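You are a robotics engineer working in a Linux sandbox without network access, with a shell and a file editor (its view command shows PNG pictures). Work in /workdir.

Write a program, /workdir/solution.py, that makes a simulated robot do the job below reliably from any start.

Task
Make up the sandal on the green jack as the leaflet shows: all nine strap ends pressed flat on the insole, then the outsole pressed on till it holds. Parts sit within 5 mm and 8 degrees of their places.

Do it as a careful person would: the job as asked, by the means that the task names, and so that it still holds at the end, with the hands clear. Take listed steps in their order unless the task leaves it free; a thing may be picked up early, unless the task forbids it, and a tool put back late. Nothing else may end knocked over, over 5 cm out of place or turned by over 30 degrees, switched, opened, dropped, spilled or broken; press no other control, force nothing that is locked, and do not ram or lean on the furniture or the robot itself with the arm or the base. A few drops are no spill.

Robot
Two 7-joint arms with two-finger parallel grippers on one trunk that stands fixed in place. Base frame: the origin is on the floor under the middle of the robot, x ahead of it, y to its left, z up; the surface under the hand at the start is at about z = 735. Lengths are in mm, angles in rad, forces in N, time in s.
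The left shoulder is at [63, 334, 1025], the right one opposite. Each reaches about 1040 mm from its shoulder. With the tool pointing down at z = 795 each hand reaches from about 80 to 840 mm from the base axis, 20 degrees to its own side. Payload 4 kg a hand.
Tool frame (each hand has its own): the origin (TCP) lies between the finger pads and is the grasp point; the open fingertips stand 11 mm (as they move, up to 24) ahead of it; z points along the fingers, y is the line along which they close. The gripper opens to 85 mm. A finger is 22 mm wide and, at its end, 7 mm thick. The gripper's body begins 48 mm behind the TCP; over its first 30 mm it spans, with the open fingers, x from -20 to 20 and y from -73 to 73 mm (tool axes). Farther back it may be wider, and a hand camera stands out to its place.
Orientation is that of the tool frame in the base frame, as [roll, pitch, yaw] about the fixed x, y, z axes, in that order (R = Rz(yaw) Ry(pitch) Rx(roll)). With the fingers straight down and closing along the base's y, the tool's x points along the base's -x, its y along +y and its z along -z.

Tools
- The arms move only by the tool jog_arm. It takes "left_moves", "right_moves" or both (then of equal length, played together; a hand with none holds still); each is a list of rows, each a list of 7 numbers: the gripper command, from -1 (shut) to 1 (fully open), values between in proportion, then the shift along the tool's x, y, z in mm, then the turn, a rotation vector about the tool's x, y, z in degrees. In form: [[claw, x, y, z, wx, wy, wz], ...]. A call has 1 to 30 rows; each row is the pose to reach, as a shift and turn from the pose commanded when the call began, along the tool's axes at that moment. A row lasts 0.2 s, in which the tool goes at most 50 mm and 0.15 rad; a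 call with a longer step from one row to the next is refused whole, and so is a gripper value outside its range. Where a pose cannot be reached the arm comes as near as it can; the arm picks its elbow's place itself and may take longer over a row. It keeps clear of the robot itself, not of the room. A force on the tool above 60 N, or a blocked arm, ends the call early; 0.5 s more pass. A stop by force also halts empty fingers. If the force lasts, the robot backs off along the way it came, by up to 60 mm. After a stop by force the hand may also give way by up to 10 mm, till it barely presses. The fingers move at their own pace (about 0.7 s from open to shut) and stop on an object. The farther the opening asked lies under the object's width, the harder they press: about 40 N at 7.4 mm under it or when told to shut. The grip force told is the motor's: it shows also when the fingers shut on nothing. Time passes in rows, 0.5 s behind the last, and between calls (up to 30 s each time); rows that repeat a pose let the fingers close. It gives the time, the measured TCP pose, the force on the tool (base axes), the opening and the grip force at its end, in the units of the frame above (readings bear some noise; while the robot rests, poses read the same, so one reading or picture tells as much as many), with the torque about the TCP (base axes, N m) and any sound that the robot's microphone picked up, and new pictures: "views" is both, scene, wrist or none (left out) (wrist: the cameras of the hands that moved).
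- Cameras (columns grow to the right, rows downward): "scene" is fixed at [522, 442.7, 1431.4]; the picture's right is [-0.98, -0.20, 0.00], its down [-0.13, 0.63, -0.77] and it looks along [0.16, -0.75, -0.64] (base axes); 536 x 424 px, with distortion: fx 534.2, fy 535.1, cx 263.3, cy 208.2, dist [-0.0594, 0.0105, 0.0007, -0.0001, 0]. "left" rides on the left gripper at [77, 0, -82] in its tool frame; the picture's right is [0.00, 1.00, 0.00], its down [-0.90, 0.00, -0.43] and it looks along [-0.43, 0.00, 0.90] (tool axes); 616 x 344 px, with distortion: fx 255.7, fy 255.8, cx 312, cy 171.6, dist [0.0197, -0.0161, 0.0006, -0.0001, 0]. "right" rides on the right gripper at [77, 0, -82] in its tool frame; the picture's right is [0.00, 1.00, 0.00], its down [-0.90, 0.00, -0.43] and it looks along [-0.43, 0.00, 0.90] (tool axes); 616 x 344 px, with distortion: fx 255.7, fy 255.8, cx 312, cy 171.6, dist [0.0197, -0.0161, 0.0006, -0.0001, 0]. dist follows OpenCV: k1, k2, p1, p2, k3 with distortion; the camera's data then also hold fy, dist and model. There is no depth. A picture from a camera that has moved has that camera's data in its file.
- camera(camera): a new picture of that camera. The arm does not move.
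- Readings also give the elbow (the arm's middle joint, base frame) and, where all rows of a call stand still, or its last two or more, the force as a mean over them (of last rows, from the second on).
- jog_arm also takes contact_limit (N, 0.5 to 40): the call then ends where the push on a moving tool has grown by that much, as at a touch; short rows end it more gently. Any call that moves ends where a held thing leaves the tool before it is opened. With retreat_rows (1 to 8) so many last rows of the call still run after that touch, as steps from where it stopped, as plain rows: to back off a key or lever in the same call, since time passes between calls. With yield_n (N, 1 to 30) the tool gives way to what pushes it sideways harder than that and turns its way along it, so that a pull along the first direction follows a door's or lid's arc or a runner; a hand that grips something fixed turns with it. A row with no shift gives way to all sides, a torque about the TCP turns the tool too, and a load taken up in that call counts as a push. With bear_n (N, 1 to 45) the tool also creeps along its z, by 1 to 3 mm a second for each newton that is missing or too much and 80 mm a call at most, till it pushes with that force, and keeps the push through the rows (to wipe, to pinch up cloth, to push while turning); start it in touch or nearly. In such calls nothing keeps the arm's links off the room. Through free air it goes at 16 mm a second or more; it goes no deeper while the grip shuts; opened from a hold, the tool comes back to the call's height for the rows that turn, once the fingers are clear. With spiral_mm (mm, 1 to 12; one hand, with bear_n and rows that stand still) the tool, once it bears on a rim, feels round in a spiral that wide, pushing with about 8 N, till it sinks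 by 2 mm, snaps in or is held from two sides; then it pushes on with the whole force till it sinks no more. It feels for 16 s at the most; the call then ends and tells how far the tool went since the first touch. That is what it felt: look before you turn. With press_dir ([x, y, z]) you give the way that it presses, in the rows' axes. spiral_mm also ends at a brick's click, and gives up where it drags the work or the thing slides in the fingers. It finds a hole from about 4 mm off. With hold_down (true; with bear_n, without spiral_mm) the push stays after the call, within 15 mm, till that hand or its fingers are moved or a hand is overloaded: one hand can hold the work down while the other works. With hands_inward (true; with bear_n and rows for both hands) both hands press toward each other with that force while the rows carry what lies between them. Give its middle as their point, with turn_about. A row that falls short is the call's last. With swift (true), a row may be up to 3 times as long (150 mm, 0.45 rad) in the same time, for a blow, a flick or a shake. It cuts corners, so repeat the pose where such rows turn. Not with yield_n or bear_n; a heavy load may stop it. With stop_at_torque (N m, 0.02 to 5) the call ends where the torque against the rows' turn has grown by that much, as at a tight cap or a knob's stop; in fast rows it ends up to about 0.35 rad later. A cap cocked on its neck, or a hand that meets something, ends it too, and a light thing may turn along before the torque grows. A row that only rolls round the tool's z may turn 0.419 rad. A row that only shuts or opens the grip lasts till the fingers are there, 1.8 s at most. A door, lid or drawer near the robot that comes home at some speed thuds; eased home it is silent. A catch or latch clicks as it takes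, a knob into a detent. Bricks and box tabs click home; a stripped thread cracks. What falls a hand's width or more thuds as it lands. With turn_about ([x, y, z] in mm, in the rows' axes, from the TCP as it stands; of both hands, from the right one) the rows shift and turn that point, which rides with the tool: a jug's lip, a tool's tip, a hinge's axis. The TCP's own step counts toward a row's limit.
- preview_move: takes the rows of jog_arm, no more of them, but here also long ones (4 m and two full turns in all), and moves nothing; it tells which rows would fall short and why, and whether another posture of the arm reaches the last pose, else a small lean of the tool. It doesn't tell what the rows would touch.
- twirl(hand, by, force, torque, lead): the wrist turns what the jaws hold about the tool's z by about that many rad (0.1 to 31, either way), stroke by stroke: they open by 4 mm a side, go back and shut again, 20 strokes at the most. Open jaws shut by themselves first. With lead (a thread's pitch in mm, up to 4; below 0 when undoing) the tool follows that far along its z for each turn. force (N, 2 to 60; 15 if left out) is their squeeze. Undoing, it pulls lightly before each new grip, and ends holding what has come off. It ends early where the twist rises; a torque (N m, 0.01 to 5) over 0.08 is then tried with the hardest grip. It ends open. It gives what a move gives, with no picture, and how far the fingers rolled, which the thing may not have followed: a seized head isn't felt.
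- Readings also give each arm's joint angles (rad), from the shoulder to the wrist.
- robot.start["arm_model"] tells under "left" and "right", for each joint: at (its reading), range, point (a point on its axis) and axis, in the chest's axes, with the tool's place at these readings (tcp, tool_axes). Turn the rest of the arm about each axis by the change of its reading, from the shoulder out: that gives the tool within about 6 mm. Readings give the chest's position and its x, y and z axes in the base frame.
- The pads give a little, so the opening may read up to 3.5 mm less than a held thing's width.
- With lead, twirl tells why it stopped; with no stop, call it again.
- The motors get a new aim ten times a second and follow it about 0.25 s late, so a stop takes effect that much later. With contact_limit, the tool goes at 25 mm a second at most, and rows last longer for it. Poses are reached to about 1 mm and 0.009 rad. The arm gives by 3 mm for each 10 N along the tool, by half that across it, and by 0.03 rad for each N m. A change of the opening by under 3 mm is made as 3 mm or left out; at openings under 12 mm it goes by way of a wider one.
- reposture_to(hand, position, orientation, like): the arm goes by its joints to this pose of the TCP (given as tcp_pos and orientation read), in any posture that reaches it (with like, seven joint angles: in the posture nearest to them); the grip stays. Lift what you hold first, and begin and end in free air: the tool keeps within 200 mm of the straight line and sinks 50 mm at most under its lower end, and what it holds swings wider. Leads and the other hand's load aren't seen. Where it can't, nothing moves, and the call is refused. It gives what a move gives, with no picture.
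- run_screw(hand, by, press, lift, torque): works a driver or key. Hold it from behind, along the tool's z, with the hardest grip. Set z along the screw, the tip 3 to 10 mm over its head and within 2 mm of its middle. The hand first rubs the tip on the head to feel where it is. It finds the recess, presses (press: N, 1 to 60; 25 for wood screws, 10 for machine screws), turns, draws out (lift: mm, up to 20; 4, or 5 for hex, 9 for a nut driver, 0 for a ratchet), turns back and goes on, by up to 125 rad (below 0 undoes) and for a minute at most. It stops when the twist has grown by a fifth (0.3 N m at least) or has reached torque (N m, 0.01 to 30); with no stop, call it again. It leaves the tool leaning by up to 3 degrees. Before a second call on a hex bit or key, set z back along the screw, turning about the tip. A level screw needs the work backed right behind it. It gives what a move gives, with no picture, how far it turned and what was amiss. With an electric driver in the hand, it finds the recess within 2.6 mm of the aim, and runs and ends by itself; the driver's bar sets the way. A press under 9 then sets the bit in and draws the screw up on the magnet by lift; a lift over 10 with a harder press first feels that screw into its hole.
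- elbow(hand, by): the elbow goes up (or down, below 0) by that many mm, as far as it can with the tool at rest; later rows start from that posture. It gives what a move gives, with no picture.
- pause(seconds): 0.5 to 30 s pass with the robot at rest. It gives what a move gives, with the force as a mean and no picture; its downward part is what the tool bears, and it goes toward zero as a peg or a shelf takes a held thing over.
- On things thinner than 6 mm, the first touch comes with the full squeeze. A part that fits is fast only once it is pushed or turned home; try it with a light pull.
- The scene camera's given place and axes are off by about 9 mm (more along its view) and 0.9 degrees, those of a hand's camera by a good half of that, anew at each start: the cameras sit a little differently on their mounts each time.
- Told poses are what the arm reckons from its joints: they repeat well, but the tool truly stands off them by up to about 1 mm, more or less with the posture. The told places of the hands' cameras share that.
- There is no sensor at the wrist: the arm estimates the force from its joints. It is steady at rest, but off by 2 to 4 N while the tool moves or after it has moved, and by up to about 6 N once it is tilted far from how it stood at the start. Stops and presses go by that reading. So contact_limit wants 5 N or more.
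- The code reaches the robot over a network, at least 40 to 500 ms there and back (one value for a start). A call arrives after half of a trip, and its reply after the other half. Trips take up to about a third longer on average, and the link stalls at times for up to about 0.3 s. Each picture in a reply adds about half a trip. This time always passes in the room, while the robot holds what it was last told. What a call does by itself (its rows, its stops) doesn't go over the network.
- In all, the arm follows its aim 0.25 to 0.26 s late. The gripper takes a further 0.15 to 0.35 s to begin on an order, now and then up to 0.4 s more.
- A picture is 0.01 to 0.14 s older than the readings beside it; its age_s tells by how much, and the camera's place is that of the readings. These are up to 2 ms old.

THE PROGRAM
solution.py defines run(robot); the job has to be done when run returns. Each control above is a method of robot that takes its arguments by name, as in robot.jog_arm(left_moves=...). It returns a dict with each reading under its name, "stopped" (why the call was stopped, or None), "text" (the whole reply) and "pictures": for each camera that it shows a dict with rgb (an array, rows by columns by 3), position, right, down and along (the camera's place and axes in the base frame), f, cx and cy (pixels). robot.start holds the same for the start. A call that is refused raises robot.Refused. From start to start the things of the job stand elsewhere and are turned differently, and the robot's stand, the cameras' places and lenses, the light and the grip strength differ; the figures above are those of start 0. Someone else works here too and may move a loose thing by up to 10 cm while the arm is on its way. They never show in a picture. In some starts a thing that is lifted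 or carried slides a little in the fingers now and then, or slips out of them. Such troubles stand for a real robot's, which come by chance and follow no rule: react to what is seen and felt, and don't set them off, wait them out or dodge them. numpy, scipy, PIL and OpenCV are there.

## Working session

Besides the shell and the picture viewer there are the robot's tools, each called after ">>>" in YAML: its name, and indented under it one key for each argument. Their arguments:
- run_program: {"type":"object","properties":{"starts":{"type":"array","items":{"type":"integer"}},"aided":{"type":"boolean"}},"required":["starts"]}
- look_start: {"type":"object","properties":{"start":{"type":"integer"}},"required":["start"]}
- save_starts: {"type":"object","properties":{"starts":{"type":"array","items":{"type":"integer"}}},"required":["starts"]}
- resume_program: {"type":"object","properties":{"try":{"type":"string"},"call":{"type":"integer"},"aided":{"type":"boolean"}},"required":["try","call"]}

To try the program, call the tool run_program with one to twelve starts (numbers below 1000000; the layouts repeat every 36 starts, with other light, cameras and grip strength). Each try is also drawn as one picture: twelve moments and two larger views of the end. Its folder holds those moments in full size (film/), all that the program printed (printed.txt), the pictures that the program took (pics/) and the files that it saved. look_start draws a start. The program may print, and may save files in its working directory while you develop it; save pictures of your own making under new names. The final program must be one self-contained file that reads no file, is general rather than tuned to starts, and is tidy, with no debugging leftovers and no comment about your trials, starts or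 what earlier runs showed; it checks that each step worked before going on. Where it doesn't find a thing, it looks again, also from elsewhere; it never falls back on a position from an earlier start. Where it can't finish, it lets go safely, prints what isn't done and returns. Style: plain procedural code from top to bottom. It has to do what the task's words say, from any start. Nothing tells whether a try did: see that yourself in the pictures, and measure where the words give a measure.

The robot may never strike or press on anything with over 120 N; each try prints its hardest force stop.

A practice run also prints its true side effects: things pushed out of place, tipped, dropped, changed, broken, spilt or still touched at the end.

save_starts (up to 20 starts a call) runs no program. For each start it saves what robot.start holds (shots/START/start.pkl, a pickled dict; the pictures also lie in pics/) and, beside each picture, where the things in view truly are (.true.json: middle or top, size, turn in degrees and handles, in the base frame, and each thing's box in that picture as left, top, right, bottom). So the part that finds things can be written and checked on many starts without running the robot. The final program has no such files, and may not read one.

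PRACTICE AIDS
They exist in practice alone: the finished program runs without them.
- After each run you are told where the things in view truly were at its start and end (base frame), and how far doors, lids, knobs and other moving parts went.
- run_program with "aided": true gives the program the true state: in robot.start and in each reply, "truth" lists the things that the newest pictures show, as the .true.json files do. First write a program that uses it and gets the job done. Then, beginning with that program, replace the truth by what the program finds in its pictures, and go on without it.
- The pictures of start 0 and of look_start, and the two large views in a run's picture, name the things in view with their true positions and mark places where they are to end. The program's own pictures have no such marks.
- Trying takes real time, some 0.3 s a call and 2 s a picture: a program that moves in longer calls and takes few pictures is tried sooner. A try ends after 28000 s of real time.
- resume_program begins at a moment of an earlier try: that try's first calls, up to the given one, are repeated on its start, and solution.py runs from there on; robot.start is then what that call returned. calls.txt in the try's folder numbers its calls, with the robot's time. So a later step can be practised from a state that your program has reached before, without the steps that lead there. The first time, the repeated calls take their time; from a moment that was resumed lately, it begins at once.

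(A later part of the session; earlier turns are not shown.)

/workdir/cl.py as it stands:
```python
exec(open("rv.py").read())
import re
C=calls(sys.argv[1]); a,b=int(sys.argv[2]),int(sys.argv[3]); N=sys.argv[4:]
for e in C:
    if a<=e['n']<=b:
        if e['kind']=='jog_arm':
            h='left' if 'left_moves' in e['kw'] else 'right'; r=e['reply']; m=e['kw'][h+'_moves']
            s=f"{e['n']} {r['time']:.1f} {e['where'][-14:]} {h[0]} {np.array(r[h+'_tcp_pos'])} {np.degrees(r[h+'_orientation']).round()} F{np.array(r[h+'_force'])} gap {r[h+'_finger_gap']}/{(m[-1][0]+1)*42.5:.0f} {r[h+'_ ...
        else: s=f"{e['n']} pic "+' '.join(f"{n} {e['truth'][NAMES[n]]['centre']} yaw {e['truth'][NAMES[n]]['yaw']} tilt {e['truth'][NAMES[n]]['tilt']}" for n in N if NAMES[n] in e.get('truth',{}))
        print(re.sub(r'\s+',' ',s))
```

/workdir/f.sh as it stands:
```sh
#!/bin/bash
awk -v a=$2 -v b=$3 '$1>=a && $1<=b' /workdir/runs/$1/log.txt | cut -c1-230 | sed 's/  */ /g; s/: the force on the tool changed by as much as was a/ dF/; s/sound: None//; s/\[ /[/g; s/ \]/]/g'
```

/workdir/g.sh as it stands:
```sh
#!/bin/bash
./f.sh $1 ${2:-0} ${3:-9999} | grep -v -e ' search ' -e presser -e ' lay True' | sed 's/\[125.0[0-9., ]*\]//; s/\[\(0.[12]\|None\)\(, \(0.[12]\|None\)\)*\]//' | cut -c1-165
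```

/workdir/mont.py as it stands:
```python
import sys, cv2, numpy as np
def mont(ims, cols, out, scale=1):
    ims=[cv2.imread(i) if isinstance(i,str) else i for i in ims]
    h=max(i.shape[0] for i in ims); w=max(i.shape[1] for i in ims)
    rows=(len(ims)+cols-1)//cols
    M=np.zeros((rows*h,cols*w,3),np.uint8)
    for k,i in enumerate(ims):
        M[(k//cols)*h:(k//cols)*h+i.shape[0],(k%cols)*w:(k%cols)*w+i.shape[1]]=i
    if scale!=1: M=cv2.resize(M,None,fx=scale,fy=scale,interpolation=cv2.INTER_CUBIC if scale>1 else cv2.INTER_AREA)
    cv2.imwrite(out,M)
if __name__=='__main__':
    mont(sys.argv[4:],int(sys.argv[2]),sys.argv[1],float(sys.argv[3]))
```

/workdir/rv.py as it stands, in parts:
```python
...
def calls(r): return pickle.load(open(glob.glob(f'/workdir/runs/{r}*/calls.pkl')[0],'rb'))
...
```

```bash
cd /workdir && cat p/a_head.py p/d_move.py
```

```text
"""Lasts a sandal on the jack: upper, last, insole, nine strap ends, outsole.

Parts are found by matching edge models in the hand cameras' pictures. Poses are 4 x 4
matrices in mm, angles are in degrees. A part's own frame lies at its middle, with x
toward the toe and z toward the sole.
"""
from itertools import product

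import cv2
import numpy as np
from numpy.linalg import inv, norm
from scipy.interpolate import CubicSpline, PchipInterpolator
from scipy.ndimage import distance_transform_edt
from scipy.spatial.transform import Rotation

TABLE = 735.0
HANDS = ("left", "right")
world = {}  # the robot, its last reading, and what has been seen so far


# ---------------------------------------------------------------------------- geometry

def frame(position=(0, 0, 0), angles=(0, 0, 0)):
    pose = np.eye(4)
    pose[:3, :3] = Rotation.from_euler("xyz", angles, degrees=True).as_matrix()
    pose[:3, 3] = position
    return pose


def twist(shift, turn):
    pose = frame(shift)
    pose[:3, :3] = Rotation.from_rotvec(turn, degrees=True).as_matrix()
    return pose


def turn_of(pose):
    return Rotation.from_matrix(pose[..., :3, :3]).as_rotvec(degrees=True)


def pointing_down(position, yaw):
    return frame(position, (0, 180, yaw))


def raised(pose, height):
    return frame((0, 0, height)) @ pose


def backed(pose, distance):
    return pose @ frame((0, 0, -distance))


def apart(a, b):
    """Distance and angle between two poses."""
    return norm(a[:3, 3] - b[:3, 3]), norm(turn_of(inv(a) @ b))


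def carry(pose, points):
    """Moves points; a direction in columns 3 to 5 is turned with them."""
    points = np.asarray(points, float)
    moved = points[..., :3] @ pose[:3, :3].T + pose[:3, 3]
    if points.shape[-1] == 3:
        return moved
    return np.concatenate([moved, points[..., 3:] @ pose[:3, :3].T], -1)


def unit(v):
    return v / (norm(v, axis=-1, keepdims=True) + 1e-9)


# ------------------------------------------------------------------------------ moving

WRIST, ARM_REACH = 309.0, 715.0  # from the wrist to the TCP, and from the shoulder to the wrist
CLEAR = TABLE + 150  # all that moves above this height passes over the work
PARKED = {"left": pointing_down((340, 510, 1030), 180), "right": pointing_down((340, -510, 1030), 180)}


def tool(hand):
    return frame(world["reading"][hand + "_tcp_pos"], np.degrees(world["reading"][hand + "_orientation"]))


def gap_of(hand):
    return world["reading"][hand + "_finger_gap"]


def shoulder(hand):
    return np.add(world["arm"][hand]["point"][1], world["chest"])


def arm_chain(hand, angles):
    """For each set of joint angles the tool's pose, and a point and the direction of each axis."""
    model = world["arm"][hand]
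    turn, shift, points, axes = np.tile(np.eye(3), (len(angles), 1, 1)), world["chest"], [], []
    for point, axis, change in zip(model["point"], unit(np.array(model["axis"])), (angles - model["at"]).T):
        points.append(turn @ point + shift)
        axes.append(turn @ axis)
        turn = turn @ Rotation.from_rotvec(np.outer(change, axis)).as_matrix()
        shift = points[-1] - turn @ point
    poses = np.tile(np.eye(4), (len(angles), 1, 1))
    poses[:, :3, 3] = turn @ model["tcp"] + shift
    poses[:, :3, :3] = turn @ Rotation.from_matrix(np.transpose(model["tool_axes"])).as_matrix()
    return poses, np.stack(points, 1), np.stack(axes, 1)


def wrist_offset(hand, poses):
    return poses[..., :3, 3] - WRIST * poses[..., :3, 2] - shoulder(hand)


def solve_arm(hand, poses):
    """Joint angles for each pose, with the elbow up, and by how much they miss it."""
    poses, model = np.reshape(poses, (-1, 4, 4)), world["arm"][hand]
    low, high = np.array(model["range"])[:6].T
    wrist = wrist_offset(hand, poses)
    angles = np.tile([0, 0.6, 0, 1.4, 0, 1.0, 0], (len(poses), 1))
    angles[:, 0] = np.arctan2(wrist[:, 1], wrist[:, 0]) * model["axis"][0][2]
    reached, _, axes = arm_chain(hand, angles)
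    roll = Rotation.from_matrix((inv(reached) @ poses)[:, :3, :3]).as_quat()
    angles[:, 6] = 2 * np.arctan2(roll[:, 2], roll[:, 3]) * np.sign((axes[:, 6] * reached[:, :3, 2]).sum(1))
    for damping, easing in [(400, 0.15)] * 35 + [(25, 0)] * 15:
        reached, points, axes = arm_chain(hand, angles)
        miss = np.c_[poses[:, :3, 3] - reached[:, :3, 3], 300 * np.radians(turn_of(poses @ inv(reached)))]
        columns = np.concatenate([np.cross(axes, reached[:, None, :3, 3] - points), 300 * axes], 2)
        jacobian = columns.transpose(0, 2, 1)
        ease = -easing * (angles * [0, 0, 1, 0, 0.3, 0, 0])[..., None]
        step = ease + columns @ np.linalg.solve(jacobian @ columns + damping * np.eye(6), miss[..., None] - jacobian @ ease)
        angles += step[..., 0] * np.minimum(1, 0.3 / (abs(step).max(1) + 1e-9))
        angles[:, :6] = np.clip(angles[:, :6], low + [0.1, 0.1, 0.1, 0.2, 0.1, 0.1], high - 0.1)
    angles[:, 6] = (angles[:, 6] + np.pi) % (2 * np.pi) - np.pi
    return angles, norm(miss, axis=1)


def strain(hand, poses):
    """How awkward each pose is for the arm: 0 at ease, infinite out of reach."""
    poses = np.array(poses)
    stretch = norm(wrist_offset(hand, poses), axis=-1)
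    near, cost = stretch < ARM_REACH + 12, np.full(stretch.shape, np.inf)
    if near.any():
        angles, miss = solve_arm(hand, poses[near])
        across = -np.sign(shoulder(hand)[1]) * poses[near][:, 1, 3]
        over = np.c_[(stretch[near] - ARM_REACH + 15) / 15, (abs(angles[:, 5:]) - (1.75, 2.4)) / 0.15, (across - 240) / 50]
        cost[near] = np.where(miss < 1, np.square(np.maximum(over, 0)).sum(1), np.inf)
    return cost


def hand_hull(gap):
    wrist = [circle(0, 0, z, 39, 30)[:, :3] for z in range(-98, -300, -8)]
    return np.vstack([box_hull(box, 6) for box in finger_boxes(gap)] + [box_hull(box, 9) for box in HAND_BOXES] + wrist)


def burden(hand):
    """Points of the hand, of what it holds and of the room that this may sag into, in the tool frame."""
    hull = hand_hull(gap_of(hand))
    if hand not in world["held"]:
        return hull
    name, hold = world["held"][hand]
    return np.vstack([hull, carry(hold, world["shapes"][name]["hull"] - (0, 0, 30))])


def aloft(hand, pose, hull):
    """The pose raised till the hull is clear of the work, and drawn in till the arm reaches it."""
    pose = raised(pose, max(0, CLEAR - carry(pose, hull)[:, 2].min()))
    wrist = wrist_offset(hand, pose)
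    excess = norm(wrist[:2]) - np.sqrt(max(ARM_REACH ** 2 - wrist[2] ** 2, 0))
    return frame((*(-unit(wrist[:2]) * max(0, excess)), 0)) @ pose


def between(a, b, step):
    turn = turn_of(inv(a) @ b)
    n = int(max(norm(b[:3, 3] - a[:3, 3]) / step, norm(turn) / 7.5)) + 1
    return [frame((b[:3, 3] - a[:3, 3]) * k / n) @ a @ twist((0, 0, 0), turn * k / n) for k in range(1, n + 1)]


def move(hand, *way, step=40, gap=None, hold=0, **options):
    """Goes straight through the poses, at most step mm a row, and stays for hold rows.
    Tells whether it got through without a stop."""
    if gap is not None:
        world["grip"][hand] = float(np.clip(gap / 42.5 - 1, -1, 1))
    origin = tool(hand)
    way = [origin, *(way or [origin])]
    path = [pose for a, b in zip(way, way[1:]) for pose in between(a, b, step)] + [way[-1]] * hold
    for first in range(0, len(path), 30):
        steps = inv(origin) @ np.array(path[first:first + 30])
        rows = np.c_[np.full(len(steps), world["grip"][hand]), steps[:, :3, 3], turn_of(steps)]
        world["reading"] = world["robot"].jog_arm(**{hand + "_moves": rows.tolist()}, **options)
        if world["reading"]["stopped"]:
            return False
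        origin = origin @ steps[-1]
    return True


def settle(hand, goal, **options):
    """Takes out what is left between the tool and the goal. Tells whether it is there."""
    for _ in range(3):
        distance, angle = apart(tool(hand), goal)
        if distance < 0.6 and angle < 0.4 or distance > 40 or not move(hand, goal, step=10, hold=1, **options):
            break
    distance, angle = apart(tool(hand), goal)
    return distance < 2.5 and angle < 2


def travel(hand, goal, gap=None):
    """Goes up, across above the work and down to the goal, turning as the joints would.
    Tells whether it got through without a stop."""
    hull, here = burden(hand), tool(hand)
    first, last = aloft(hand, here, hull), aloft(hand, goal, hull)
    begin, end = np.array(world["reading"][hand + "_joint angles"]), solve_arm(hand, goal)[0][0]
    shares = np.linspace(0, 1, 2 + int(max(abs(end - begin).max() / 0.3, apart(first, last)[0] / 110)))[1:-1, None]
    way = arm_chain(hand, begin + shares * (end - begin))[0] if len(shares) else np.zeros((0, 4, 4))
    way[:, :3, 3] = first[:3, 3] + shares * (last[:3, 3] - first[:3, 3])
    if apart(here, first)[0] > 2 and not move(hand, first):
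        return False
    down = [goal] if apart(last, goal)[0] > 0.1 else []
    return move(hand, *[aloft(hand, pose, hull) for pose in way], last, *down, gap=gap, hold=3)


def park(hand):
    if apart(tool(hand), PARKED[hand])[0] > 30 and not travel(hand, PARKED[hand]):
        raise RuntimeError(f"the {hand} arm was stopped on its way aside")


def other(hand):
    return HANDS[hand == "left"]


def leaning(hand, pose, point, angle):
    """The pose leant about a point toward the hand's shoulder."""
    axis = unit(np.cross((0, 0, 1), shoulder(hand) - point))
    return twist(point, axis * angle) @ frame(-np.array(point)) @ pose


def snap(hand):
    return make_view(hand, world["robot"].camera(camera=hand)["pictures"][hand], gap_of(hand))


def look(hand, target, distance, angles=(0, 0, 0)):
    """A view of the target with the open hand: from above, or swung round it by the angles."""
    aim = frame(target, angles) @ frame((0, 0, distance), (0, -8, 180)) @ frame(angles=(180, 0, 90))
    hull = hand_hull(85)
    poses = [leaning(hand, aim @ inv(world["mount"][hand]), target, angle) for angle in range(0, 46, 5)]
    poses = [aloft(hand, pose, hull) for pose in poses]
    if not travel(hand, poses[(strain(hand, poses) + np.arange(len(poses))).argmin()], gap=85):
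        raise RuntimeError(f"the {hand} arm was stopped on its way to look")
    return snap(hand)
```

```bash
cd /workdir && export OMP_NUM_THREADS=1 OPENBLAS_NUM_THREADS=1; cat > t.py <<'E'
exec(open("rv.py").read())
for r,n in (("038_start104",315),("038_start110",312)):
    for e in calls(r):
        if e['n']==n: print(e['reply']['stopped'], '|', e['reply'].get('text','')[:600])
for r in ("038_start101","038_start106","038_start108","038_start109","038_start111","034_start30","034_start35"):
    for e in calls(r):
        if e['kind']=='jog_arm' and e['kw'].get('bear_n')==45:
            h='left' if 'left_moves' in e['kw'] else 'right'; q=e['reply']
            print(r,h,np.degrees(q[h+'_orientation']).round(1),q[h+'_force'],q[h+'_wrist_torque'],q['stopped'])
E
python t.py
```

```text
stopped in row 30 (left hand): the arm was blocked; the commanded pose is now the measured one | time: 560.6
left_tcp_pos: [742.8, 50.8, 892.9]
left_orientation: [-3.141, -0.321, -0.393]
left_force: [-1.3, -2.5, 4.0]
left_mean force: [2.66, -4.37, 39.0]
left_wrist_torque: [0.4, 0.1, 0.03]
left_finger_gap: 0.0
left_grasp_force: 33.9
left_joint angles: [0.246, 0.967, -0.37, 0.909, 0.372, 0.993, -0.178]
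left_elbow: [395.9, 251.9, 1266.2]
right_tcp_pos: [338.8, -508.9, 1031.8]
right_orientation: [3.137, -0.002, 0.0]
right_force: [0.1, -0.7, -2.2]
right_mean force: [0.0, -1.28, -2.68]
right_wrist_torque: [0.02, -0.12, 0.12]
right_finger_gap: 85.2
right_grasp_force: 0.1
right_joint angles: [0.0
stopped in row 30 (right hand): the arm was blocked; the commanded pose is now the measured one | time: 637.5
left_tcp_pos: [342.0, 510.7, 1028.6]
left_orientation: [3.14, -0.003, -0.007]
left_force: [-0.4, -0.4, -0.6]
left_mean force: [0.72, 0.37, -1.2]
left_wrist_torque: [-0.08, 0.12, -0.01]
left_finger_gap: 85.1
left_grasp_force: 0.1
left_joint angles: [-0.365, 0.087, 0.232, 1.829, -0.024, 1.227, 0.611]
left_elbow: [93.0, 349.0, 1444.0]
right_tcp_pos: [617.6, -22.1, 893.5]
right_orientation: [3.14, -0.314, 0.513]
right_force: [-2.3, 2.1, 2.1]
right_mean force: [-1.42, 0.55, 41.3]
right_wrist_torque: [-0.41, -0.02, -0.1]
right_finger_gap: 0.0
right_grasp_force: 32.8
right_joint angles: [
038_start101 right [179.9 -17.5  24.1] [-2.1, -0.5, 48.1] [0.05, 0.1, -0.07] None
038_start106 right [-179.8  -17.7    9.4] [1.6, 0.2, 46.1] [-0.06, 0.4, 0.09] None
038_start108 right [-179.9  -17.6   12.4] [-1.1, -0.5, 48.1] [0.1, 0.02, 0.19] None
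038_start109 right [-180.   -17.8   20.6] [-1.2, 1.3, 46.7] [-0.08, -0.22, -0.07] None
038_start111 right [-180.   -17.6   22.2] [0.9, -0.3, 47.7] [0.16, 0.47, 0.15] None
034_start30 right [-180.   -17.1   20. ] [-8.8, -2.9, 47.9] [-0.03, -0.08, -0.02] None
034_start35 right [180.  -17.4  21.8] [-3.8, -1.3, 46.3] [-0.28, 0.43, -0.34] None
```

```bash
cd /workdir && cat p/e_plan.py p/f_find.py
```

```text
# ---------------------------------------------------------------------------- planning
# A grasp tells the tool's pose in a part's frame as it is taken, and as it is held once the
# pads have turned the part straight; also the opening on the way in, and how awkward it is.
# A plan is a grasp with the hand that makes it and the seat that the part goes to.

SOLES = ("insole", "outsole")
ORDER = ("upper", "last", *SOLES)
SEATS = {"upper": frame((6.9, -2.0, 84.4)), "last": frame((5.8, 0, 81.5)),
         "insole": frame((5.8, 0, 115.2)), "outsole": frame((5.8, 0, 125.5))}  # on the jack
PIN, LEAFLET = (-25, 0, 0), 218  # the jack's pin, and how far behind the jack the leaflet leans back
# Width between the pads, and the openings on the way in, to let go, and to hold.
JAWS = {"upper": (14.2, 25, 25, 0), "last": (45.9, 64, 56, 0), "insole": (43.5, 60, 54, 0), "outsole": (46, 74, 74, 40)}


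def flattened(pose):
    return frame((*pose[:2, 3], 0), (0, 0, np.degrees(np.arctan2(pose[1, 0], pose[0, 0]))))


def seat_of(name):
    """Where a part belongs. The insole turns with the upper about the pin. The outsole goes
    where the insole is, with the filler on its underside midway between the heel straps."""
    jack = world["poses"]["jack"]
    if name == "insole":
        yaw = np.clip(turn_of(inv(jack) @ world["poses"]["upper"])[2], -4, 4)
        return jack @ frame(PIN, (0, 0, yaw)) @ inv(frame(PIN)) @ SEATS[name]
    if name == "outsole":
        seat = raised(flattened(world["poses"]["insole"]), (jack @ SEATS[name])[2, 3])
        straps = carry(inv(seat) @ world["poses"]["upper"], [strap_axes(strap)[0] for strap in STRAPS[7:]])
        return seat @ frame((0, np.clip(straps[:, 1].mean(), -2, 2), 0))
    return jack @ SEATS[name]


def side_grasp(x, y, z, width, angles, flip):
    """The tool across a part's width, with the point (x, y, z) midway between the pads' lowest corners."""
    roll, pitch, yaw = angles
    pose = frame(angles=(roll, 0, yaw)) @ frame(angles=(0, pitch, 0)) @ pointing_down((0, 0, 0), 180 + flip)
    pad = carry(pose, box_fill(-11, 11, -0.7, 0.7, fingertip(width) - 12, fingertip(width) + 0.7))
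    low = pad[pad[:, 2] < pad[:, 2].min() + 6]
    return frame((x - low[:, 0].mean(), y - low[:, 1].mean(), z - low[:, 2].min())) @ pose


def grasps(name):
    width, opening = JAWS[name][:2]
    if name == "upper":  # by the two edges of a heel strap
        for (strap, side), tilt, flip in product(zip(STRAPS[7:], (-1, 1)), range(0, 81, 10), (0, 180)):
            pose = frame((*strap[:2], 18), (-tilt * side, 0, 0)) @ pointing_down((0, 0, 17), 90 * side + flip)
            yield dict(taken=pose, held=pose, opening=opening, cost=abs(tilt - 30) / 20 + flip / 120)
        return
    rolls = [0] if name == "last" else range(-6, 7, 3)
    yaws = {"last": [0], "insole": range(-30, 31, 6), "outsole": range(-18, 19, 6)}[name]
    for roll, pitch, yaw, flip in product(rolls, range(-50, 41, 10), yaws, (0, 180)):
        askew, straight = abs(yaw) > 6, np.clip(yaw, -6, 6)
        x, y, z = {"last": (-48, -1.5, 13 - 0.08 * abs(pitch)),
                   "insole": (-48 + 4 * askew, -1.3, -3.2 - 0.38 * abs(roll) - 0.04 * abs(pitch) - 2.5 * askew),
                   "outsole": (-22, -0.6 - 0.25 * straight, -5.5 + 0.35 * abs(roll))}[name]
        taken = side_grasp(x + 0.45 * abs(yaw - straight), y, z, width, (roll, pitch, yaw), flip)
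        held = side_grasp(x, y, z, width, (roll, pitch, straight), flip)
        yield dict(taken=taken, held=held, opening=min(85, opening + 0.45 * abs(yaw)),
                   cost=(roll / 3) ** 2 + ((pitch + 10) / 25) ** 2 + (yaw / 11) ** 2 + flip / 120)


def drawn_off(pose, distance):
    """The tool's pose drawn off what is between its jaws, as nearly upward as the jaws allow."""
    return frame(distance * unit((0, 0, 1) - pose[2, 1] * pose[:3, 1])) @ pose


def clearance(points, things):
    least = ROOM
    for shape, pose in things:
        cells = (carry(inv(pose), points) + 0.5 - shape["corner"]).astype(int)
        least = min(least, shape["distance"].ravel()[np.ravel_multi_index(cells.T, shape["grid"].shape, mode="clip")].min())
    return least


def things_but(*names):
    """The jack and the parts that have been seen, as (shape, pose)."""
    return [(world["shapes"][name], pose) for name, pose in world["poses"].items() if name not in names]


def risk(name, place, grasp, opening):
    """How near the hand comes to other things as it takes or leaves a part at a place."""
    hull = hand_hull(opening)
    points = np.vstack([carry(drawn_off(place @ grasp, back), hull) for back in (0, 12, 25, 45)])
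    room = min(clearance(points, things_but(name)), 2 + clearance(points, [(world["shapes"][name], place)]))
    if room < 2.5 or points[:, 2].min() < TABLE - 1:
        return np.inf
    beyond = (carry(inv(world["poses"]["jack"]), points) @ (1, 0, -0.3)).max() - LEAFLET
    return (max(0, 7 - room) / 2.5) ** 2 + max(0, beyond / 5) ** 2


def easiest(plans):
    return min(plans, key=lambda plan: plan["cost"])


def plan_for(name, seat, favoured=None):
    """The plan that brings a part from where it is to a seat with most ease; without a hand
    where there is none. Grasps like those that have failed count as harder."""
    pose, ways, options = world["poses"][name], world["grasps"][name], []
    taken, held = [np.array([way[key] for way in ways]) for key in ("taken", "held")]
    costs = np.array([way["cost"] for way in ways])
    for failed in world["failed"][name]:
        costs += 3 * np.exp(-norm(turn_of(inv(failed) @ taken), axis=1) / 20)
    stations = np.stack([pose @ taken, raised(pose, 45) @ taken, seat @ held, raised(seat, 60) @ held], 1)
    for hand in HANDS:
        options += [(cost - 2 * (hand == favoured), hand, k) for k, cost in enumerate(costs + strain(hand, stations).max(1))]
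    best = dict(cost=np.inf, hand=None)
    for cost, hand, k in sorted(options):
        if cost >= best["cost"]:
            break
        cost += risk(name, pose, taken[k], ways[k]["opening"])
        if cost < best["cost"]:
            cost += risk(name, seat, held[k], JAWS[name][2])
        best = easiest([best, dict(ways[k], cost=cost, hand=hand, seat=seat)])
    return best


def hand_for(name):
    return plan_for(name, world["poses"]["jack"] @ SEATS[name])["hand"] or HANDS[int(world["poses"][name][1, 3] < -50)]


# ----------------------------------------------------------------------------- finding

AREA = (660, -100), (330, 440)  # the middle of the table's part that is searched, and how far round it
# The agreement that makes a best match count. From CERTAIN times that, no other is looked for.
SURE, CERTAIN = {"jack": 0.4, "upper": 0.35, "last": 0.42, "insole": 0.44, "outsole": 0.48}, 1.45
# How things may lie: roll, pitch, and the height of their lowest point over the table.
LIES = {"jack": [(0, 0, 0)],
        "upper": [(0, 0, 1), (0, 0, 13), (-66, 4, 2), (-45, 15, 2), (-24, 28, 2), (0, 32, 2), (0, 16, 2),
                  (24, 28, 2), (45, 22, 2), (64, 10, 2)],
        "last": [(0, 0, 20)], "insole": [(0, 0, 12), (0, 0, 0)], "outsole": [(0, 0, 0)]}


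def lies_of(name):
    turns = [(frame(angles=(roll, pitch, 0)), height) for roll, pitch, height in LIES[name]]
    return [raised(turn, TABLE + height - 1 - carry(turn, world["shapes"][name]["hull"])[:, 2].min())
            for turn, height in turns]


def survey(count):
    """Views of the whole table. Each survey looks from other places than the one before."""
    shift, roll = [(0, 0), (50, 12), (-50, -12)][count % 3]
    views = []
    for hand, outer, inner in (("right", -400, -160), ("left", 200, -40)):
        park(other(hand))
        for x, y in [(x, outer) for x in (490, 650, 810)] + [(x, inner) for x in (810, 650, 490)]:
            views.append(look(hand, (x, y + shift, TABLE), 380, (roll, 0, 0)))
    return views


def best_of(matches):
    return max(matches, key=lambda match: match[0])


def search(name, views, middle, reach, cell, lies):
    """The best match of a thing in the views, with its agreement."""
    shape, found = world["shapes"][name], []
    for pose in hunt(shape, views, lies, middle, reach, cell, 8):
        near = sorted(views, key=lambda view: -unit(project(view, pose[:3, 3])[1])[2])[:4]
        if name == "jack":
            found.append(refine(shape, pose, near, LEVEL, COARSE, shift=8))
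        else:
            found.append(refine(shape, pose, near, FREE, FINE))
    return best_of(found)


def find_jack():
    """Finds the jack, sets both hand cameras right on it, and finds the parts roughly."""
    for count in range(3):
        views = survey(count)
        world["gains"] = {hand: white_balance([view for view in views if view["hand"] == hand]) for hand in HANDS}
        rough, jacks, scores = search("jack", views, *AREA, 3, lies_of("jack"))[1], {}, []
        for hand in HANDS:
            park(other(hand))
            close = [look(hand, carry(rough, (0, 0, 40)), 235, angles)
                     for angles in ((0, 0, 0), (0, -25, -80), (0, -25, 80), (0, -20, 0))]
            tones = [view["tone"] for view in views + close if view["hand"] == hand]
            blended = {key: close[0][key] for key in ("hand", "lens", "told", "tool", "gap")}
            jacks[hand] = calibrate(hand, rough, close, dict(blended, tone=np.mean(tones, 0)))
            scores.append(agreement(world["shapes"]["jack"], [jacks[hand]] * len(close), close))
        if min(scores) > SURE["jack"] and apart(*jacks.values())[0] < 5:
            world.update(jack=jacks, survey=views)
            world["poses"]["jack"] = jacks["right"]
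            for name in ORDER:
                world["poses"][name] = search(name, views, *AREA, 3, lies_of(name))[1]
            return
        world["mount_error"] = dict.fromkeys(HANDS, np.eye(4))
    raise RuntimeError("the jack was not found")


def bare_place(views):
    """The plainest patch of table top that is in easy reach and away from the other things."""
    points = np.stack(np.meshgrid(np.arange(270, 860, 3), np.arange(-400, 400, 3), [TABLE]), -1)[:, :, 0]
    clutter, votes = 0.3, 0.3
    for view in views:
        pixels = project(view, points)[0]
        edges = norm(edge_field(sample(view["tone"], pixels), 0.5), axis=2)
        free = cv2.erode(sample(open_pixels(view), pixels, cv2.INTER_NEAREST), np.ones((5, 5), np.uint8))
        clutter = clutter + free * (edges + 1 - colour_share(view, "wood", pixels))
        votes = votes + free
    clutter = np.pad((clutter / votes)[2:-2, 2:-2], 2, constant_values=3)
    cost = cv2.blur(clutter ** 4, (70, 44)).clip(0) ** 0.25 + (norm(points[..., :2] - (550, 0), axis=2) / 900) ** 2
    for pose in world["poses"].values():
        cost += np.maximum(0, 1 - norm(points[..., :2] - pose[:2, 3], axis=2) / 180)
    return frame(points.reshape(-1, 3)[cost.argmin()])


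def see_with(hand):
    """Shifts all that has been seen to where this hand's camera sees it."""
    change = world["jack"][hand] @ inv(world["poses"]["jack"])
    world["poses"] = {name: change @ pose for name, pose in world["poses"].items()}


def close_views(hand, pose, distance=235, swing=0):
    park(other(hand))
    return [look(hand, pose[:3, 3], distance, (roll, 0, swing)) for roll in (-25, 25, 0)]


def grounded(name, pose):
    """A sole that is seen at the table's own height lies level on it."""
    height = TABLE - world["shapes"][name]["hull"][:, 2].min()
    return raised(flattened(pose), height) if name in SOLES and pose[2, 3] < height + 2.5 else pose


def measure(name, pose, views):
    """A thing's pose near a guess, with its agreement."""
    shape, others = world["shapes"][name], things_but(name)
    return best_of([refine(shape, pose, views, FREE, reaches, others) for reaches in (FINE, COARSE)])


def locate(name, hand):
    """Measures a part from close by. Where it is not at its last known place, looks round
    that place, and then over the whole table. Returns the views that showed it."""
    for count, swing in enumerate((0, 0, 35, -35, 0), 1):
        see_with(hand)
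        guess = world["poses"][name]
        views = close_views(hand, guess, swing=swing)
        score, pose = measure(name, guess, views)
        if score < CERTAIN * SURE[name]:
            found = search(name, views, guess[:2, 3], (130, 130), 2, lies_of(name) + [frame((0, 0, guess[2, 3]))])[1]
            score, pose = best_of([(score, pose), measure(name, found, views)])
        if score > SURE[name] and apart(pose, guess)[0] < 40:
            world["poses"][name] = grounded(name, pose)
            return views
        if score < SURE[name]:
            score, pose = best_of([(score, pose), search(name, survey(count), *AREA, 3, lies_of(name))])
        if score > 0.7 * SURE[name] and apart(pose, guess)[0] > 10:
            world["poses"][name] = pose
            hand = hand_for(name)
    raise RuntimeError(f"the {name} was not found")
```

```bash
cd /workdir && cat p/g_place.py
```

```text
# ---------------------------------------------------------------------------- placing

# How far a part may be off its seat: sideways, in height, and in angle. The outsole draws the insole along.
FITS = {"upper": (3.0, 2.5, 4.0), "last": (2.5, 2.0, 3.5), "insole": (1.5, 2.5, 3.0), "outsole": (4.2, 3.5, 5.0)}
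# How freely one picture may correct the way a part sits in the hand.
IN_HAND = {"upper": FREE, "last": (8, 1, 1, 0.3, 2, 1), "insole": (8, 1, 1, 1, 2, 2), "outsole": (8, 2, 0.5, 0.1, 2, 3)}
DETOUR = 7  # how awkward it counts to lay a sole down on the way


def seated(name, allowance):
    error = inv(seat_of(name)) @ world["poses"][name]
    return all(np.array([norm(error[:2, 3]), abs(error[2, 3]), norm(turn_of(error))]) < np.multiply(FITS[name], allowance))


def let_go(hand, opening):
    world["held"].pop(hand, None)
    move(hand, gap=opening, hold=4)
    move(hand, drawn_off(tool(hand), 45), step=12)


def holding(hand):
    return gap_of(hand) > 0.5 * JAWS[world["held"][hand][0]][0] and world["reading"][hand + "_grasp_force"] > 2


def grip(name, grasp):
    """Shuts the hand on a part, if it is still seen in its place. Tells whether it is held."""
    hand, shape, pose = grasp["hand"], world["shapes"][name], world["poses"][name]
    park(other(hand))
    if not travel(hand, drawn_off(pose @ grasp["taken"], 45), gap=grasp["opening"]):
        return False
    score, pose = refine(shape, pose, [snap(hand)], (1, 1, 0.5, 0.1, 0.1, 0.3), COARSE, things_but(name))
    if score < 0.7 * SURE[name]:
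        return False
    goal = grounded(name, pose) @ grasp["taken"]
    settle(hand, drawn_off(goal, 30))
    for _ in range(2):
        if move(hand, goal, step=5, hold=1, contact_limit=7):
            break
    if apart(tool(hand), goal)[0] < 4:
        if not move(hand, gap=JAWS[name][3], hold=5):
            move(hand, hold=3)
        world["held"][hand] = name, inv(grasp["held"]) @ grasp["taken"] @ inv(tool(hand)) @ pose
        if holding(hand) and gap_of(hand) < JAWS[name][2] - 5:
            return True
    let_go(hand, grasp["opening"])
    return False


def slips(shape, pose, view, others):
    """The poses that suit the view best, of those into which a held part may have slid or swung."""
    pads, across, up = carry(view["tool"], (0, 0, 15)), view["tool"][:3, 1], pose[:3, 2]
    sinks = (0, 5, 10) if np.ptp(shape["hull"][:, 2]) > 30 else [0]
    edges = edges_seen(shape, pose, eye_of(view)[:3, 3], others)
    edges, field, found = edges[::1 + len(edges) // 150], edge_field(view["tone"], 2.5), []
    for along, sink, swing, yaw in product(range(-15, 16, 3), sinks, range(-28, 29, 4), range(-21, 22, 3)):
        shift = along * np.cross(across, up) - sink * up
        guess = twist(pads + shift, swing * across + yaw * up) @ frame(-pads) @ pose
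        _, pixels, normals = edge_pixels(view, carry(guess, edges))
        if len(pixels):
            score = (sample(field, pixels) * doubled(normals)).sum() / (len(pixels) + 30)
            found.append((score * (1 - norm((along, sink, swing, yaw)) / 150), guess))
    return [guess for _, guess in sorted(found, key=lambda match: -match[0])[:12]]


def look_at_held(hand):
    """Measures how the part sits between the fingers. Tells whether it was seen there."""
    name, hold = world["held"][hand]
    if not holding(hand):
        return False
    squeezed = name == "outsole" and gap_of(hand) < 56
    shape = outsole_shape(gap_of(hand) / 60) if squeezed else world["shapes"][name]
    shape = dict(shape, spots=np.zeros((0, 3)))  # at a slant, glare hides the colour
    view, others = snap(hand), things_but(name)

    def match(guess):
        return refine(shape, guess, [view], IN_HAND[name], (8, 8, 6, 4, 3, 2, 2, 1.5), others)

    score, pose = best_of([match(tool(hand) @ hold @ frame((x, 0, 0))) for x in ((0, -7, 7) if name in SOLES else [0])])
    guesses = slips(shape, tool(hand) @ hold, view, others) if score < 1.2 * SURE[name] else []
    score, pose = best_of([(score + 0.05, pose), *map(match, guesses)])
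    if score > 0.7 * SURE[name]:
        world["held"][hand] = name, inv(tool(hand)) @ pose
    return score > 0.7 * SURE[name]


def hover(hand, pose):
    """Carries the held part to above the work, over a pose of the tool. Tells whether it is seen in the hand there."""
    return travel(hand, aloft(hand, pose, burden(hand))) and look_at_held(hand)


def lay(hand, seat):
    """Lifts the held part, sets it down on a seat and lets go. Tells whether it got there."""
    name = world["held"][hand][0]

    def over(height):
        return raised(seat, height) @ inv(world["held"][hand][1])

    if not move(hand, raised(tool(hand), 30), step=8) or not (hover(hand, tool(hand)) or holding(hand)):
        return False
    for _ in range(3):
        goal = over(35)
        if not hover(hand, goal):
            return False
        if max(apart(goal, over(35))) < 6:
            break
    for attempt in range(3):
        if tool(hand)[2, 3] > over(65)[2, 3]:
            move(hand, over(65), step=25)
        move(hand, over(35), step=10, hold=1, contact_limit=8)
        if not look_at_held(hand):
            return False
        settle(hand, over(32), contact_limit=8)
        move(hand, over(8), step=5, contact_limit=6 + 2 * attempt)
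        if name == "outsole" and look_at_held(hand):  # the foam may shift as it springs back
            settle(hand, over(8), contact_limit=8)
        if apart(tool(hand), over(8))[0] < 3:
            move(hand, over(-4), step=2, contact_limit=5)
        elif name == "last" and attempt:
            move(hand, hold=10, bear_n=10, spiral_mm=4, press_dir=(-tool(hand)[2, :3]).tolist())
        if tool(hand)[2, 3] < over(4.5)[2, 3]:
            world["poses"][name] = seat
            let_go(hand, JAWS[name][2])
            return True
        move(hand, raised(tool(hand), 30), step=10)
    return False


def put_back(hand):
    """Sets what the hand still holds down where it was taken from."""
    name, hold = world["held"][hand]
    move(hand, hold=4)
    back = world["poses"][name] @ inv(hold)
    if holding(hand) and travel(hand, raised(back, 30)):
        move(hand, raised(back, -10), step=3, contact_limit=6)
    let_go(hand, JAWS[name][1])


def slide(hand, seat):
    """Slides the held part onto its seat without lifting it, and lets go."""
    name = world["held"][hand][0]
    look_at_held(hand)
    pose = tool(hand) @ world["held"][hand][1]
    goal = pose @ flattened(inv(pose) @ seat) @ inv(world["held"][hand][1])
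    move(hand, goal, step=1.5, hold=2, contact_limit=12)
    settle(hand, goal, contact_limit=8)
    world["poses"][name] = tool(hand) @ world["held"][hand][1]
    let_go(hand, JAWS[name][2])


def stopover(name, favoured):
    """The plan that lays a sole on the bare table, to take it anew there."""
    spot = raised(bare_place(world["survey"]), 4 - world["shapes"][name]["hull"][:, 2].min())
    plan = easiest([plan_for(name, spot @ frame(angles=(0, 0, yaw)), favoured) for yaw in range(0, 360, 60)])
    return dict(plan, cost=plan["cost"] + DETOUR)


def bring(name, plan, views):
    """Carries a plan out, if its hand is the one that has just seen the part."""
    hand = plan["hand"]
    if hand is None:
        raise RuntimeError(f"the {name} lies where no hand can take it")
    if hand != views[0]["hand"]:
        return
    error = inv(plan["seat"]) @ world["poses"][name]
    if not grip(name, plan):
        world["failed"][name].append(plan["taken"])
    elif name == "insole" and norm(error[:3, 3]) < 15 and abs(error[2, 3]) < 3 and norm(turn_of(error)[:2]) < 3.5:
        slide(hand, plan["seat"])
    elif not lay(hand, plan["seat"]):
        put_back(hand)


def place(name, hand, allowance=1.0):
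    """Brings a part to its seat, and again till it is seen to sit there. Returns the hand that did it."""
    for attempt in range(9):
        views = locate(name, hand)
        hand = views[0]["hand"]
        if seated(name, allowance + attempt / 10):
            if name == "last":
                world["poses"]["upper"] = measure("upper", world["poses"]["upper"], views)[1]
            return hand
        plan = plan_for(name, seat_of(name), hand)
        if plan["cost"] > DETOUR and name in SOLES:
            plan = easiest([plan, stopover(name, hand)])
        bring(name, plan, views)
        hand = plan["hand"]
    raise RuntimeError(f"the {name} does not sit on its seat")


def free_sole(name):
    """Lays a sole within easy reach first, where the work on the jack would bar the way to it."""
    hand, views = None, None
    for _ in range(5):
        now = world["poses"]
        world["poses"] = dict(now, upper=seat_of("upper"), last=seat_of("last"))
        later = plan_for(name, raised(now["jack"] @ SEATS[name], 20 * (name == "outsole")))
        world["poses"] = now
        plan = later if later["cost"] < DETOUR else easiest([later, stopover(name, hand)])
        if plan is later:
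            return
        if views:
            bring(name, plan, views)
        hand = plan["hand"]
        views = locate(name, hand)
```

```bash
cd /workdir && export OMP_NUM_THREADS=1 OPENBLAS_NUM_THREADS=1; ./g.sh 038_start112 55 100; python cl.py 038_start112 61 76 outsole; cat rv.py; cat hook.py
```

```text
61 152s grip outsole left True score 0.76 gap 44.3 14.8 roll 0 pitch 40 yaw 12 flip 0 cost 10.3
65 157s held True 0.51 gap 44.3 rel [149.2 86.8 188.5 -0. -0.6 111.6] err [0.1 -0.5 -0.2 -0. -0.6 0.9] tilt 1
68 170s held True 0.53 gap 44.3 rel [-231.7 -61.7 191.9 1.5 -18.1 179.6] err [-20. 0.5 4.2 1.5 -18.1 1.9] tilt 1
71 174s held True 0.36 gap 44.3 rel [-268.9 -63. 189.7 1.4 -20. 175.7] err [-0.9 2. 12. 1.4 -20. -1.] tilt 19
74 178s held False 0.10 gap 44.3 rel [-252. -62.6 223.2 -0.2 0. 178.7] err [3.3 2.3 11.5 -0.2 0. 0.] tilt 39
74 178s lay False
78 192s free_sole/bring/put_back left stop: row 2 (left hand) dFs  F [-0.8, -4.0, -0.1] at [828.5, -40.7, 802.0] gap 44.3
80 197s PUT BACK
87 210s measure outsole 0.47 rel [169.9 72.2 1.9 -3.8 -5. 105.6] err [1.1 2.4 -5.8 -3.8 -5. -3.1] tilt 0
87 210s measure outsole 0.92 rel [172.7 72.6 8.4 0.1 -0.1 109.3] err [0.5 -0.4 0.7 0.1 -0.1 0.6] tilt 0
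87 210s stopover left (array([672. , 59. , 746.1, 0. , 0. , 60.]), 'roll 0 pitch 40 yaw 12 flip 0 cost 11.1')
92 225s grip outsole left True score 0.78 gap 44.3 15.1 roll 0 pitch 40 yaw 12 flip 0 cost 11.1
96 230s held True 0.43 gap 44.3 rel [157.2 81.6 188.9 0.1 -0.6 115.5] err [6.7 -0.8 0.2 0.1 -0.6 -1.2] tilt 1
98 234s held True 0.64 gap 44.3 rel [9.4 175.6 187.3 0.1 0.3 60.7] err [1.1 -0. 0.6 0.1 0.3 1.] tilt 1
61 152.4 ole/bring/grip l [825.8 -49.5 761.4] [180. 40. 117.] F[-0.5 -0.6 3. ] gap 44.3/40 14.8N n6 
62 153.9 sole/bring/lay l [825.3 -49.4 788.1] [180. 40. 117.] F[-0.6 0.2 -0.7] gap 44.3/40 14.4N n4 
63 155.4 y/hover/travel l [817.4 -47.5 941.8] [180. 40. 117.] F[-1.4 -3.2 -1.5] gap 44.3/40 13.9N n4 
64 156.9 y/hover/travel l [819. -47.1 941.8] [180. 40. 117.] F[-0.7 -1.8 -0.1] gap 44.3/40 14.9N n4 
65 pic outsole [811.0, -32.0, 923.0] yaw 112.0 tilt 1
66 164.7 y/hover/travel l [ 580.1 -133.7 959.3] [-163. -10. -61.] F[ 0. -0.7 -0.9] gap 44.3/40 14.4N n30 
67 170.0 y/hover/travel l [ 430.5 -186.7 941. ] [-180. 41. -176.] F[ 0.1 -1. -1.7] gap 44.3/40 14.8N n23 
68 pic outsole [414.0, -188.0, 922.0] yaw 179.0 tilt 1
69 171.9 y/hover/travel l [ 430.7 -186.4 955.5] [-180. 40. -176.] F[-1. -0.9 -0.6] gap 44.3/40 14.8N n1 
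70 174.0 y/hover/travel l [ 405.7 -188.4 935. ] [ 179. 59. -178.] F[-1.1 -1.4 -0.9] gap 44.3/40 14.4N n7 
71 pic outsole [396.0, -189.0, 912.0] yaw 178.0 tilt 19
72 175.9 y/hover/travel l [ 406. -187.9 952.2] [ 179. 59. -178.] F[-0.1 -2.2 -3.5] gap 44.3/40 14.7N n1 
73 177.8 y/hover/travel l [ 418.1 -187.5 970.9] [ 180. 79. -175.] F[ 0. -3.3 -2. ] gap 44.3/40 14.7N n6 
74 pic outsole [417.0, -188.0, 946.0] yaw 180.0 tilt 39
75 180.5 bring/put_back l [ 418.1 -187.5 971. ] [ 180. 79. -175.] F[-0.1 -3.3 -2. ] gap 44.3/40 14.3N n5 
76 187.2 ut_back/travel l [582.7 -41. 970.3] [153. 28. 0.] F[-2.1 -1.7 -1.4] gap 44.3/40 14.9N n30 
import glob,pickle,time,sys,os
for f in sorted(glob.glob('/workdir/p/[a-h]_*.py')): exec(compile(open(f).read(),f,'exec'))
from mont import mont
np.set_printoptions(precision=1,suppress=True,linewidth=190)
def six(M): return np.r_[M[:3,3],Rotation.from_matrix(M[:3,:3]).as_euler('xyz',degrees=True)]
NAMES=dict(upper='moulded upper',last='drilled last',insole='cemented insole',outsole='filled outsole')
ORD='first second third fourth fifth sixth seventh eighth ninth'.split()
def shapes(): world['shapes']=dict(jack=jack_shape(),upper=upper_shape(),last=last_shape(),insole=insole_shape(),outsole=outsole_shape())
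def true_pose(T,n):
    if NAMES[n] not in T: return None
    t=T[NAMES[n]]; M=frame(t['centre'],(0,0,t['yaw']))
    if n=='upper':
        A=[(0,0,0)];B=[t['centre']]
        for o,s in zip(ORD,STRAPS):
            if o+' strap end' in T: A.append((s[0],s[1],34.5)); B.append(T[o+' strap end']['pivot'])
        if len(A)>3:
            A,B=np.array(A),np.array(B); M[:3,:3]=Rotation.align_vectors(B-B.mean(0),A-A.mean(0))[0].as_matrix(); M[:3,3]=B.mean(0)-M[:3,:3]@A.mean(0)
    return M
def calls(r): return pickle.load(open(glob.glob(f'/workdir/runs/{r}*/calls.pkl')[0],'rb'))
def rgb(e): return cv2.imdecode(list(e['pics'].values())[0]['rgb'],1)
def view_of(e):
    world.update(e['world']); world['reading']=e['reading']; h,p=list(e['pics'].items())[0]
    return make_view(h,dict(p,rgb=rgb(e)),e['reading'][h+'_finger_gap'])
def pics(C,key=''): return [e for e in C if 'pics' in e and key in e['where']]
def bright(im): return np.clip(255*(im/(np.percentile(im,99.5)+1))**.8,0,255).astype(np.uint8)
def plain(E,cols=3,scale=.7,out='v/a.png'):
    ims=[]
    for e in E:
        im=bright(rgb(e)[:,:,::-1]).copy(); cv2.putText(im,f"{e['n']} {e['where'][-28:]}",(5,22),0,.7,(0,0,255),2); ims.append(im)
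    mont(ims,cols,out,scale)
def draw(view,things,C,half,out=450,lab='',others=(),dots=True):
    uv,l=project(view,np.array(C,float)); r=half*256/l[2]; s=out/(2*r); M=np.array([[s,0,out/2-s*uv[0]],[0,s,out/2-s*uv[1]]])
    im=cv2.warpAffine(view['tone'][:,:,::-1].copy(),M,(out,out),flags=cv2.INTER_CUBIC); im=(np.maximum(im,0)/12)**2-4; im=bright(np.maximum(im,0))
    if dots: fr=cv2.warpAffine(open_pixels(view),M,(out,out)); im[fr==0,0]=120
    for sh,P in things if dots else ():
        for u in edge_pixels(view,carry(P,edges_seen(sh,P,eye_of(view)[:3,3],others)))[1]*s+M[:,2]:
            if abs(u).max()<3000: cv2.circle(im,(int(u[0]*16),int(u[1]*16)),13,(255,0,255),-1,cv2.LINE_AA,4)
    cv2.putText(im,str(lab),(5,22),0,.7,(0,0,255),2); return im
def rd(e,h):
    r=e['reply']; return r.get(h+'_tcp_pos'),r.get(h+'_force'),r.get(h+'_finger_gap'),r.get(h+'_grasp_force'),(r['stopped'] or '')[:70]
shapes(); world['gains']=dict.fromkeys(HANDS,np.ones(3))


# ===== practice hook =====
import pickle, sys, traceback, time, copy
np.set_printoptions(precision=1, suppress=True, linewidth=200)
LOG = dict(calls=[], events=[], n=0, truth={})
NAMES = dict(upper='moulded upper', last='drilled last', insole='cemented insole', outsole='filled outsole')
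ORD = 'first second third fourth fifth sixth seventh eighth ninth'.split()
TXT = open('log.txt', 'w')
def six(M): return np.r_[M[:3, 3], Rotation.from_matrix(M[:3, :3]).as_euler('xyz', degrees=True)]
def say(*a): print(LOG['n'], '%.0fs' % world['reading']['time'], *a, file=TXT, flush=True)
def where():
    return '/'.join(f.name for f in traceback.extract_stack() if f.name in globals() and f.name not in ('run', 'where', 'move', '_run'))
class Spy:
    def __init__(s, r): s.r = r; s.start = r.start; s.Refused = r.Refused
    def __getattr__(s, k):
        def f(**kw):
            try: r = getattr(s.r, k)(**kw)
            except s.Refused as e: say('REFUSED', k, e); raise
            LOG['n'] += 1
            if r.get('truth'):
                LOG['truth'] = {t['name']: t for t in r['truth']}
            e = dict(n=LOG['n'], kind=k, where=where(), kw={a: b for a, b in kw.items()}, reply={a: b for a, b in r.items() if a not in ('pictures', 'truth')})
            if r.get('pictures'):
                e['pics'] = {h: dict(p, rgb=cv2.imencode('.png', p['rgb'])[1]) for h, p in r['pictures'].items()}
                e['truth'] = LOG['truth']; e['reading'] = {a: b for a, b in world['reading'].items() if a not in ('pictures', 'truth')}
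                e['world'] = copy.deepcopy({a: world[a] for a in ('mount', 'mount_error', 'jack', 'poses', 'held', 'grip', 'gains') if a in world})
            LOG['calls'].append(e)
            if k == 'jog_arm':
                h = 'left' if 'left_moves' in kw else 'right'
                if r['stopped'] or r.get('sound') or 'bear_n' in kw: say('  ', e['where'], h, 'stop:', (r['stopped'] or '')[11:80], 'sound:', r.get('sound'), 'F', r[h + '_force'], 'at', r[h + '_tcp_pos'], 'gap', r[h + '_finger_gap'])
            return r
        return f
def true_pose(n, T=None):
    T = T or LOG['truth']
    if NAMES[n] not in T: return None
    t = T[NAMES[n]]; M = frame(t['centre'], (0, 0, t['yaw']))
    if n == 'upper':
        A = [(0, 0, 0)]; B = [t['centre']]
        for o, s in zip(ORD, STRAPS):
            if o + ' strap end' in T: A.append((s[0], s[1], 34.5)); B.append(T[o + ' strap end']['pivot'])
        if len(A) > 3:
            A, B = np.array(A), np.array(B); M[:3, :3] = Rotation.align_vectors(B - B.mean(0), A - A.mean(0))[0].as_matrix(); M[:3, 3] = B.mean(0) - M[:3, :3] @ A.mean(0)
    return M
def err(n, P):
    T = true_pose(n)
    return '' if T is None else f"err {six(inv(T) @ P)} tilt {LOG['truth'][NAMES[n]]['tilt']}"
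def rel(P): return six(inv(world['poses']['jack']) @ P)
def state():
    return ' '.join(f"{n[0]}{rel(true_pose(n))[[0, 1, 2, 5]]}" for n in ORDER if true_pose(n) is not None and norm(rel(true_pose(n))[:2]) < 40) + ' ' + str([LOG['truth'].get(o + ' strap end', {}).get('now') for o in ORD])
def wrap(name, after):
    g = globals()[name]
    def w(*a, **k):
        r = g(*a, **k)
        try: after(r, *a, **k)
        except Exception: say('hook', traceback.format_exc())
        return r
    globals()[name] = w
_agreement = agreement
def agreement(*a, **k):
    LOG['score'] = _agreement(*a, **k); return LOG['score']
wrap('search', lambda r, n, *a: say('search', n, '%.2f' % r[0], six(r[1]), err(n, r[1]) if n != 'jack' else ''))
wrap('measure', lambda r, n, *a: say('measure', n, '%.2f' % r[0], 'rel', rel(r[1]), err(n, r[1])))
wrap('calibrate', lambda r, h, *a: say('calibrate', h, six(r)[[0, 1, 5]], six(world['mount_error'][h])))
def desc(g):
    G = g['taken']; return 'roll %.0f pitch %.0f yaw %.0f flip %d cost %.1f' % (np.degrees(np.arcsin(G[2,1])), np.degrees(np.arctan(G[2,0]/G[2,2])), np.degrees(np.arctan(-G[0,1]/(G[1,1]+1e-9))), G[0,0]<0, g['cost'])
wrap('put_back', lambda r, *a: say('PUT BACK'))
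wrap('stopover', lambda r, *a: say('stopover', r['hand'], r['hand'] and (six(r['seat']), desc(r))))
wrap('grip', lambda r, n, g, *a: say('grip', n, g['hand'], r, 'score %.2f' % LOG['score'], 'gap', gap_of(g['hand']), world['reading'][g['hand'] + '_grasp_force'], desc(g)))
wrap('look_at_held', lambda r, h: say('held', r, '%.2f' % LOG.get('best', 0), 'gap', gap_of(h), 'rel', rel(tool(h) @ world['held'][h][1]), err(world['held'][h][0], tool(h) @ world['held'][h][1])))
wrap('lay', lambda r, *a: say('lay', r))
wrap('slide', lambda r, *a: say('slid'))
wrap('place', lambda r, n, *a: say('PLACED', n, state()))
wrap('presser', lambda r, *a: say('presser', r[0], six(r[1])[3:]))
wrap('fold', lambda r, h, st, s, d: (not r or d != .5) and say('fold', STRAPS.index(s), d, r))
def _flat(r, s, views):
    t = LOG['truth'].get(ORD[STRAPS.index(s)] + ' strap end', {}).get('now')
    if t is not None and (abs(t) < 10) != r: say('WRONG FLAT', STRAPS.index(s), r, t)
wrap('lies_flat', _flat)
wrap('fold_ends', lambda r, *a: say('FOLDED', state()))
wrap('outsole_holds', lambda r, *a: say('HOLDS', r, state()))
wrap('best_of', lambda r, *a: LOG.update(best=r[0]))
_run = run
def run(robot):
    try: _run(Spy(robot))
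    finally:
        say('END', state() if 'jack' in world['poses'] else '', 'cpu', time.process_time())
        pickle.dump(LOG['calls'], open('calls.pkl', 'wb'))
```

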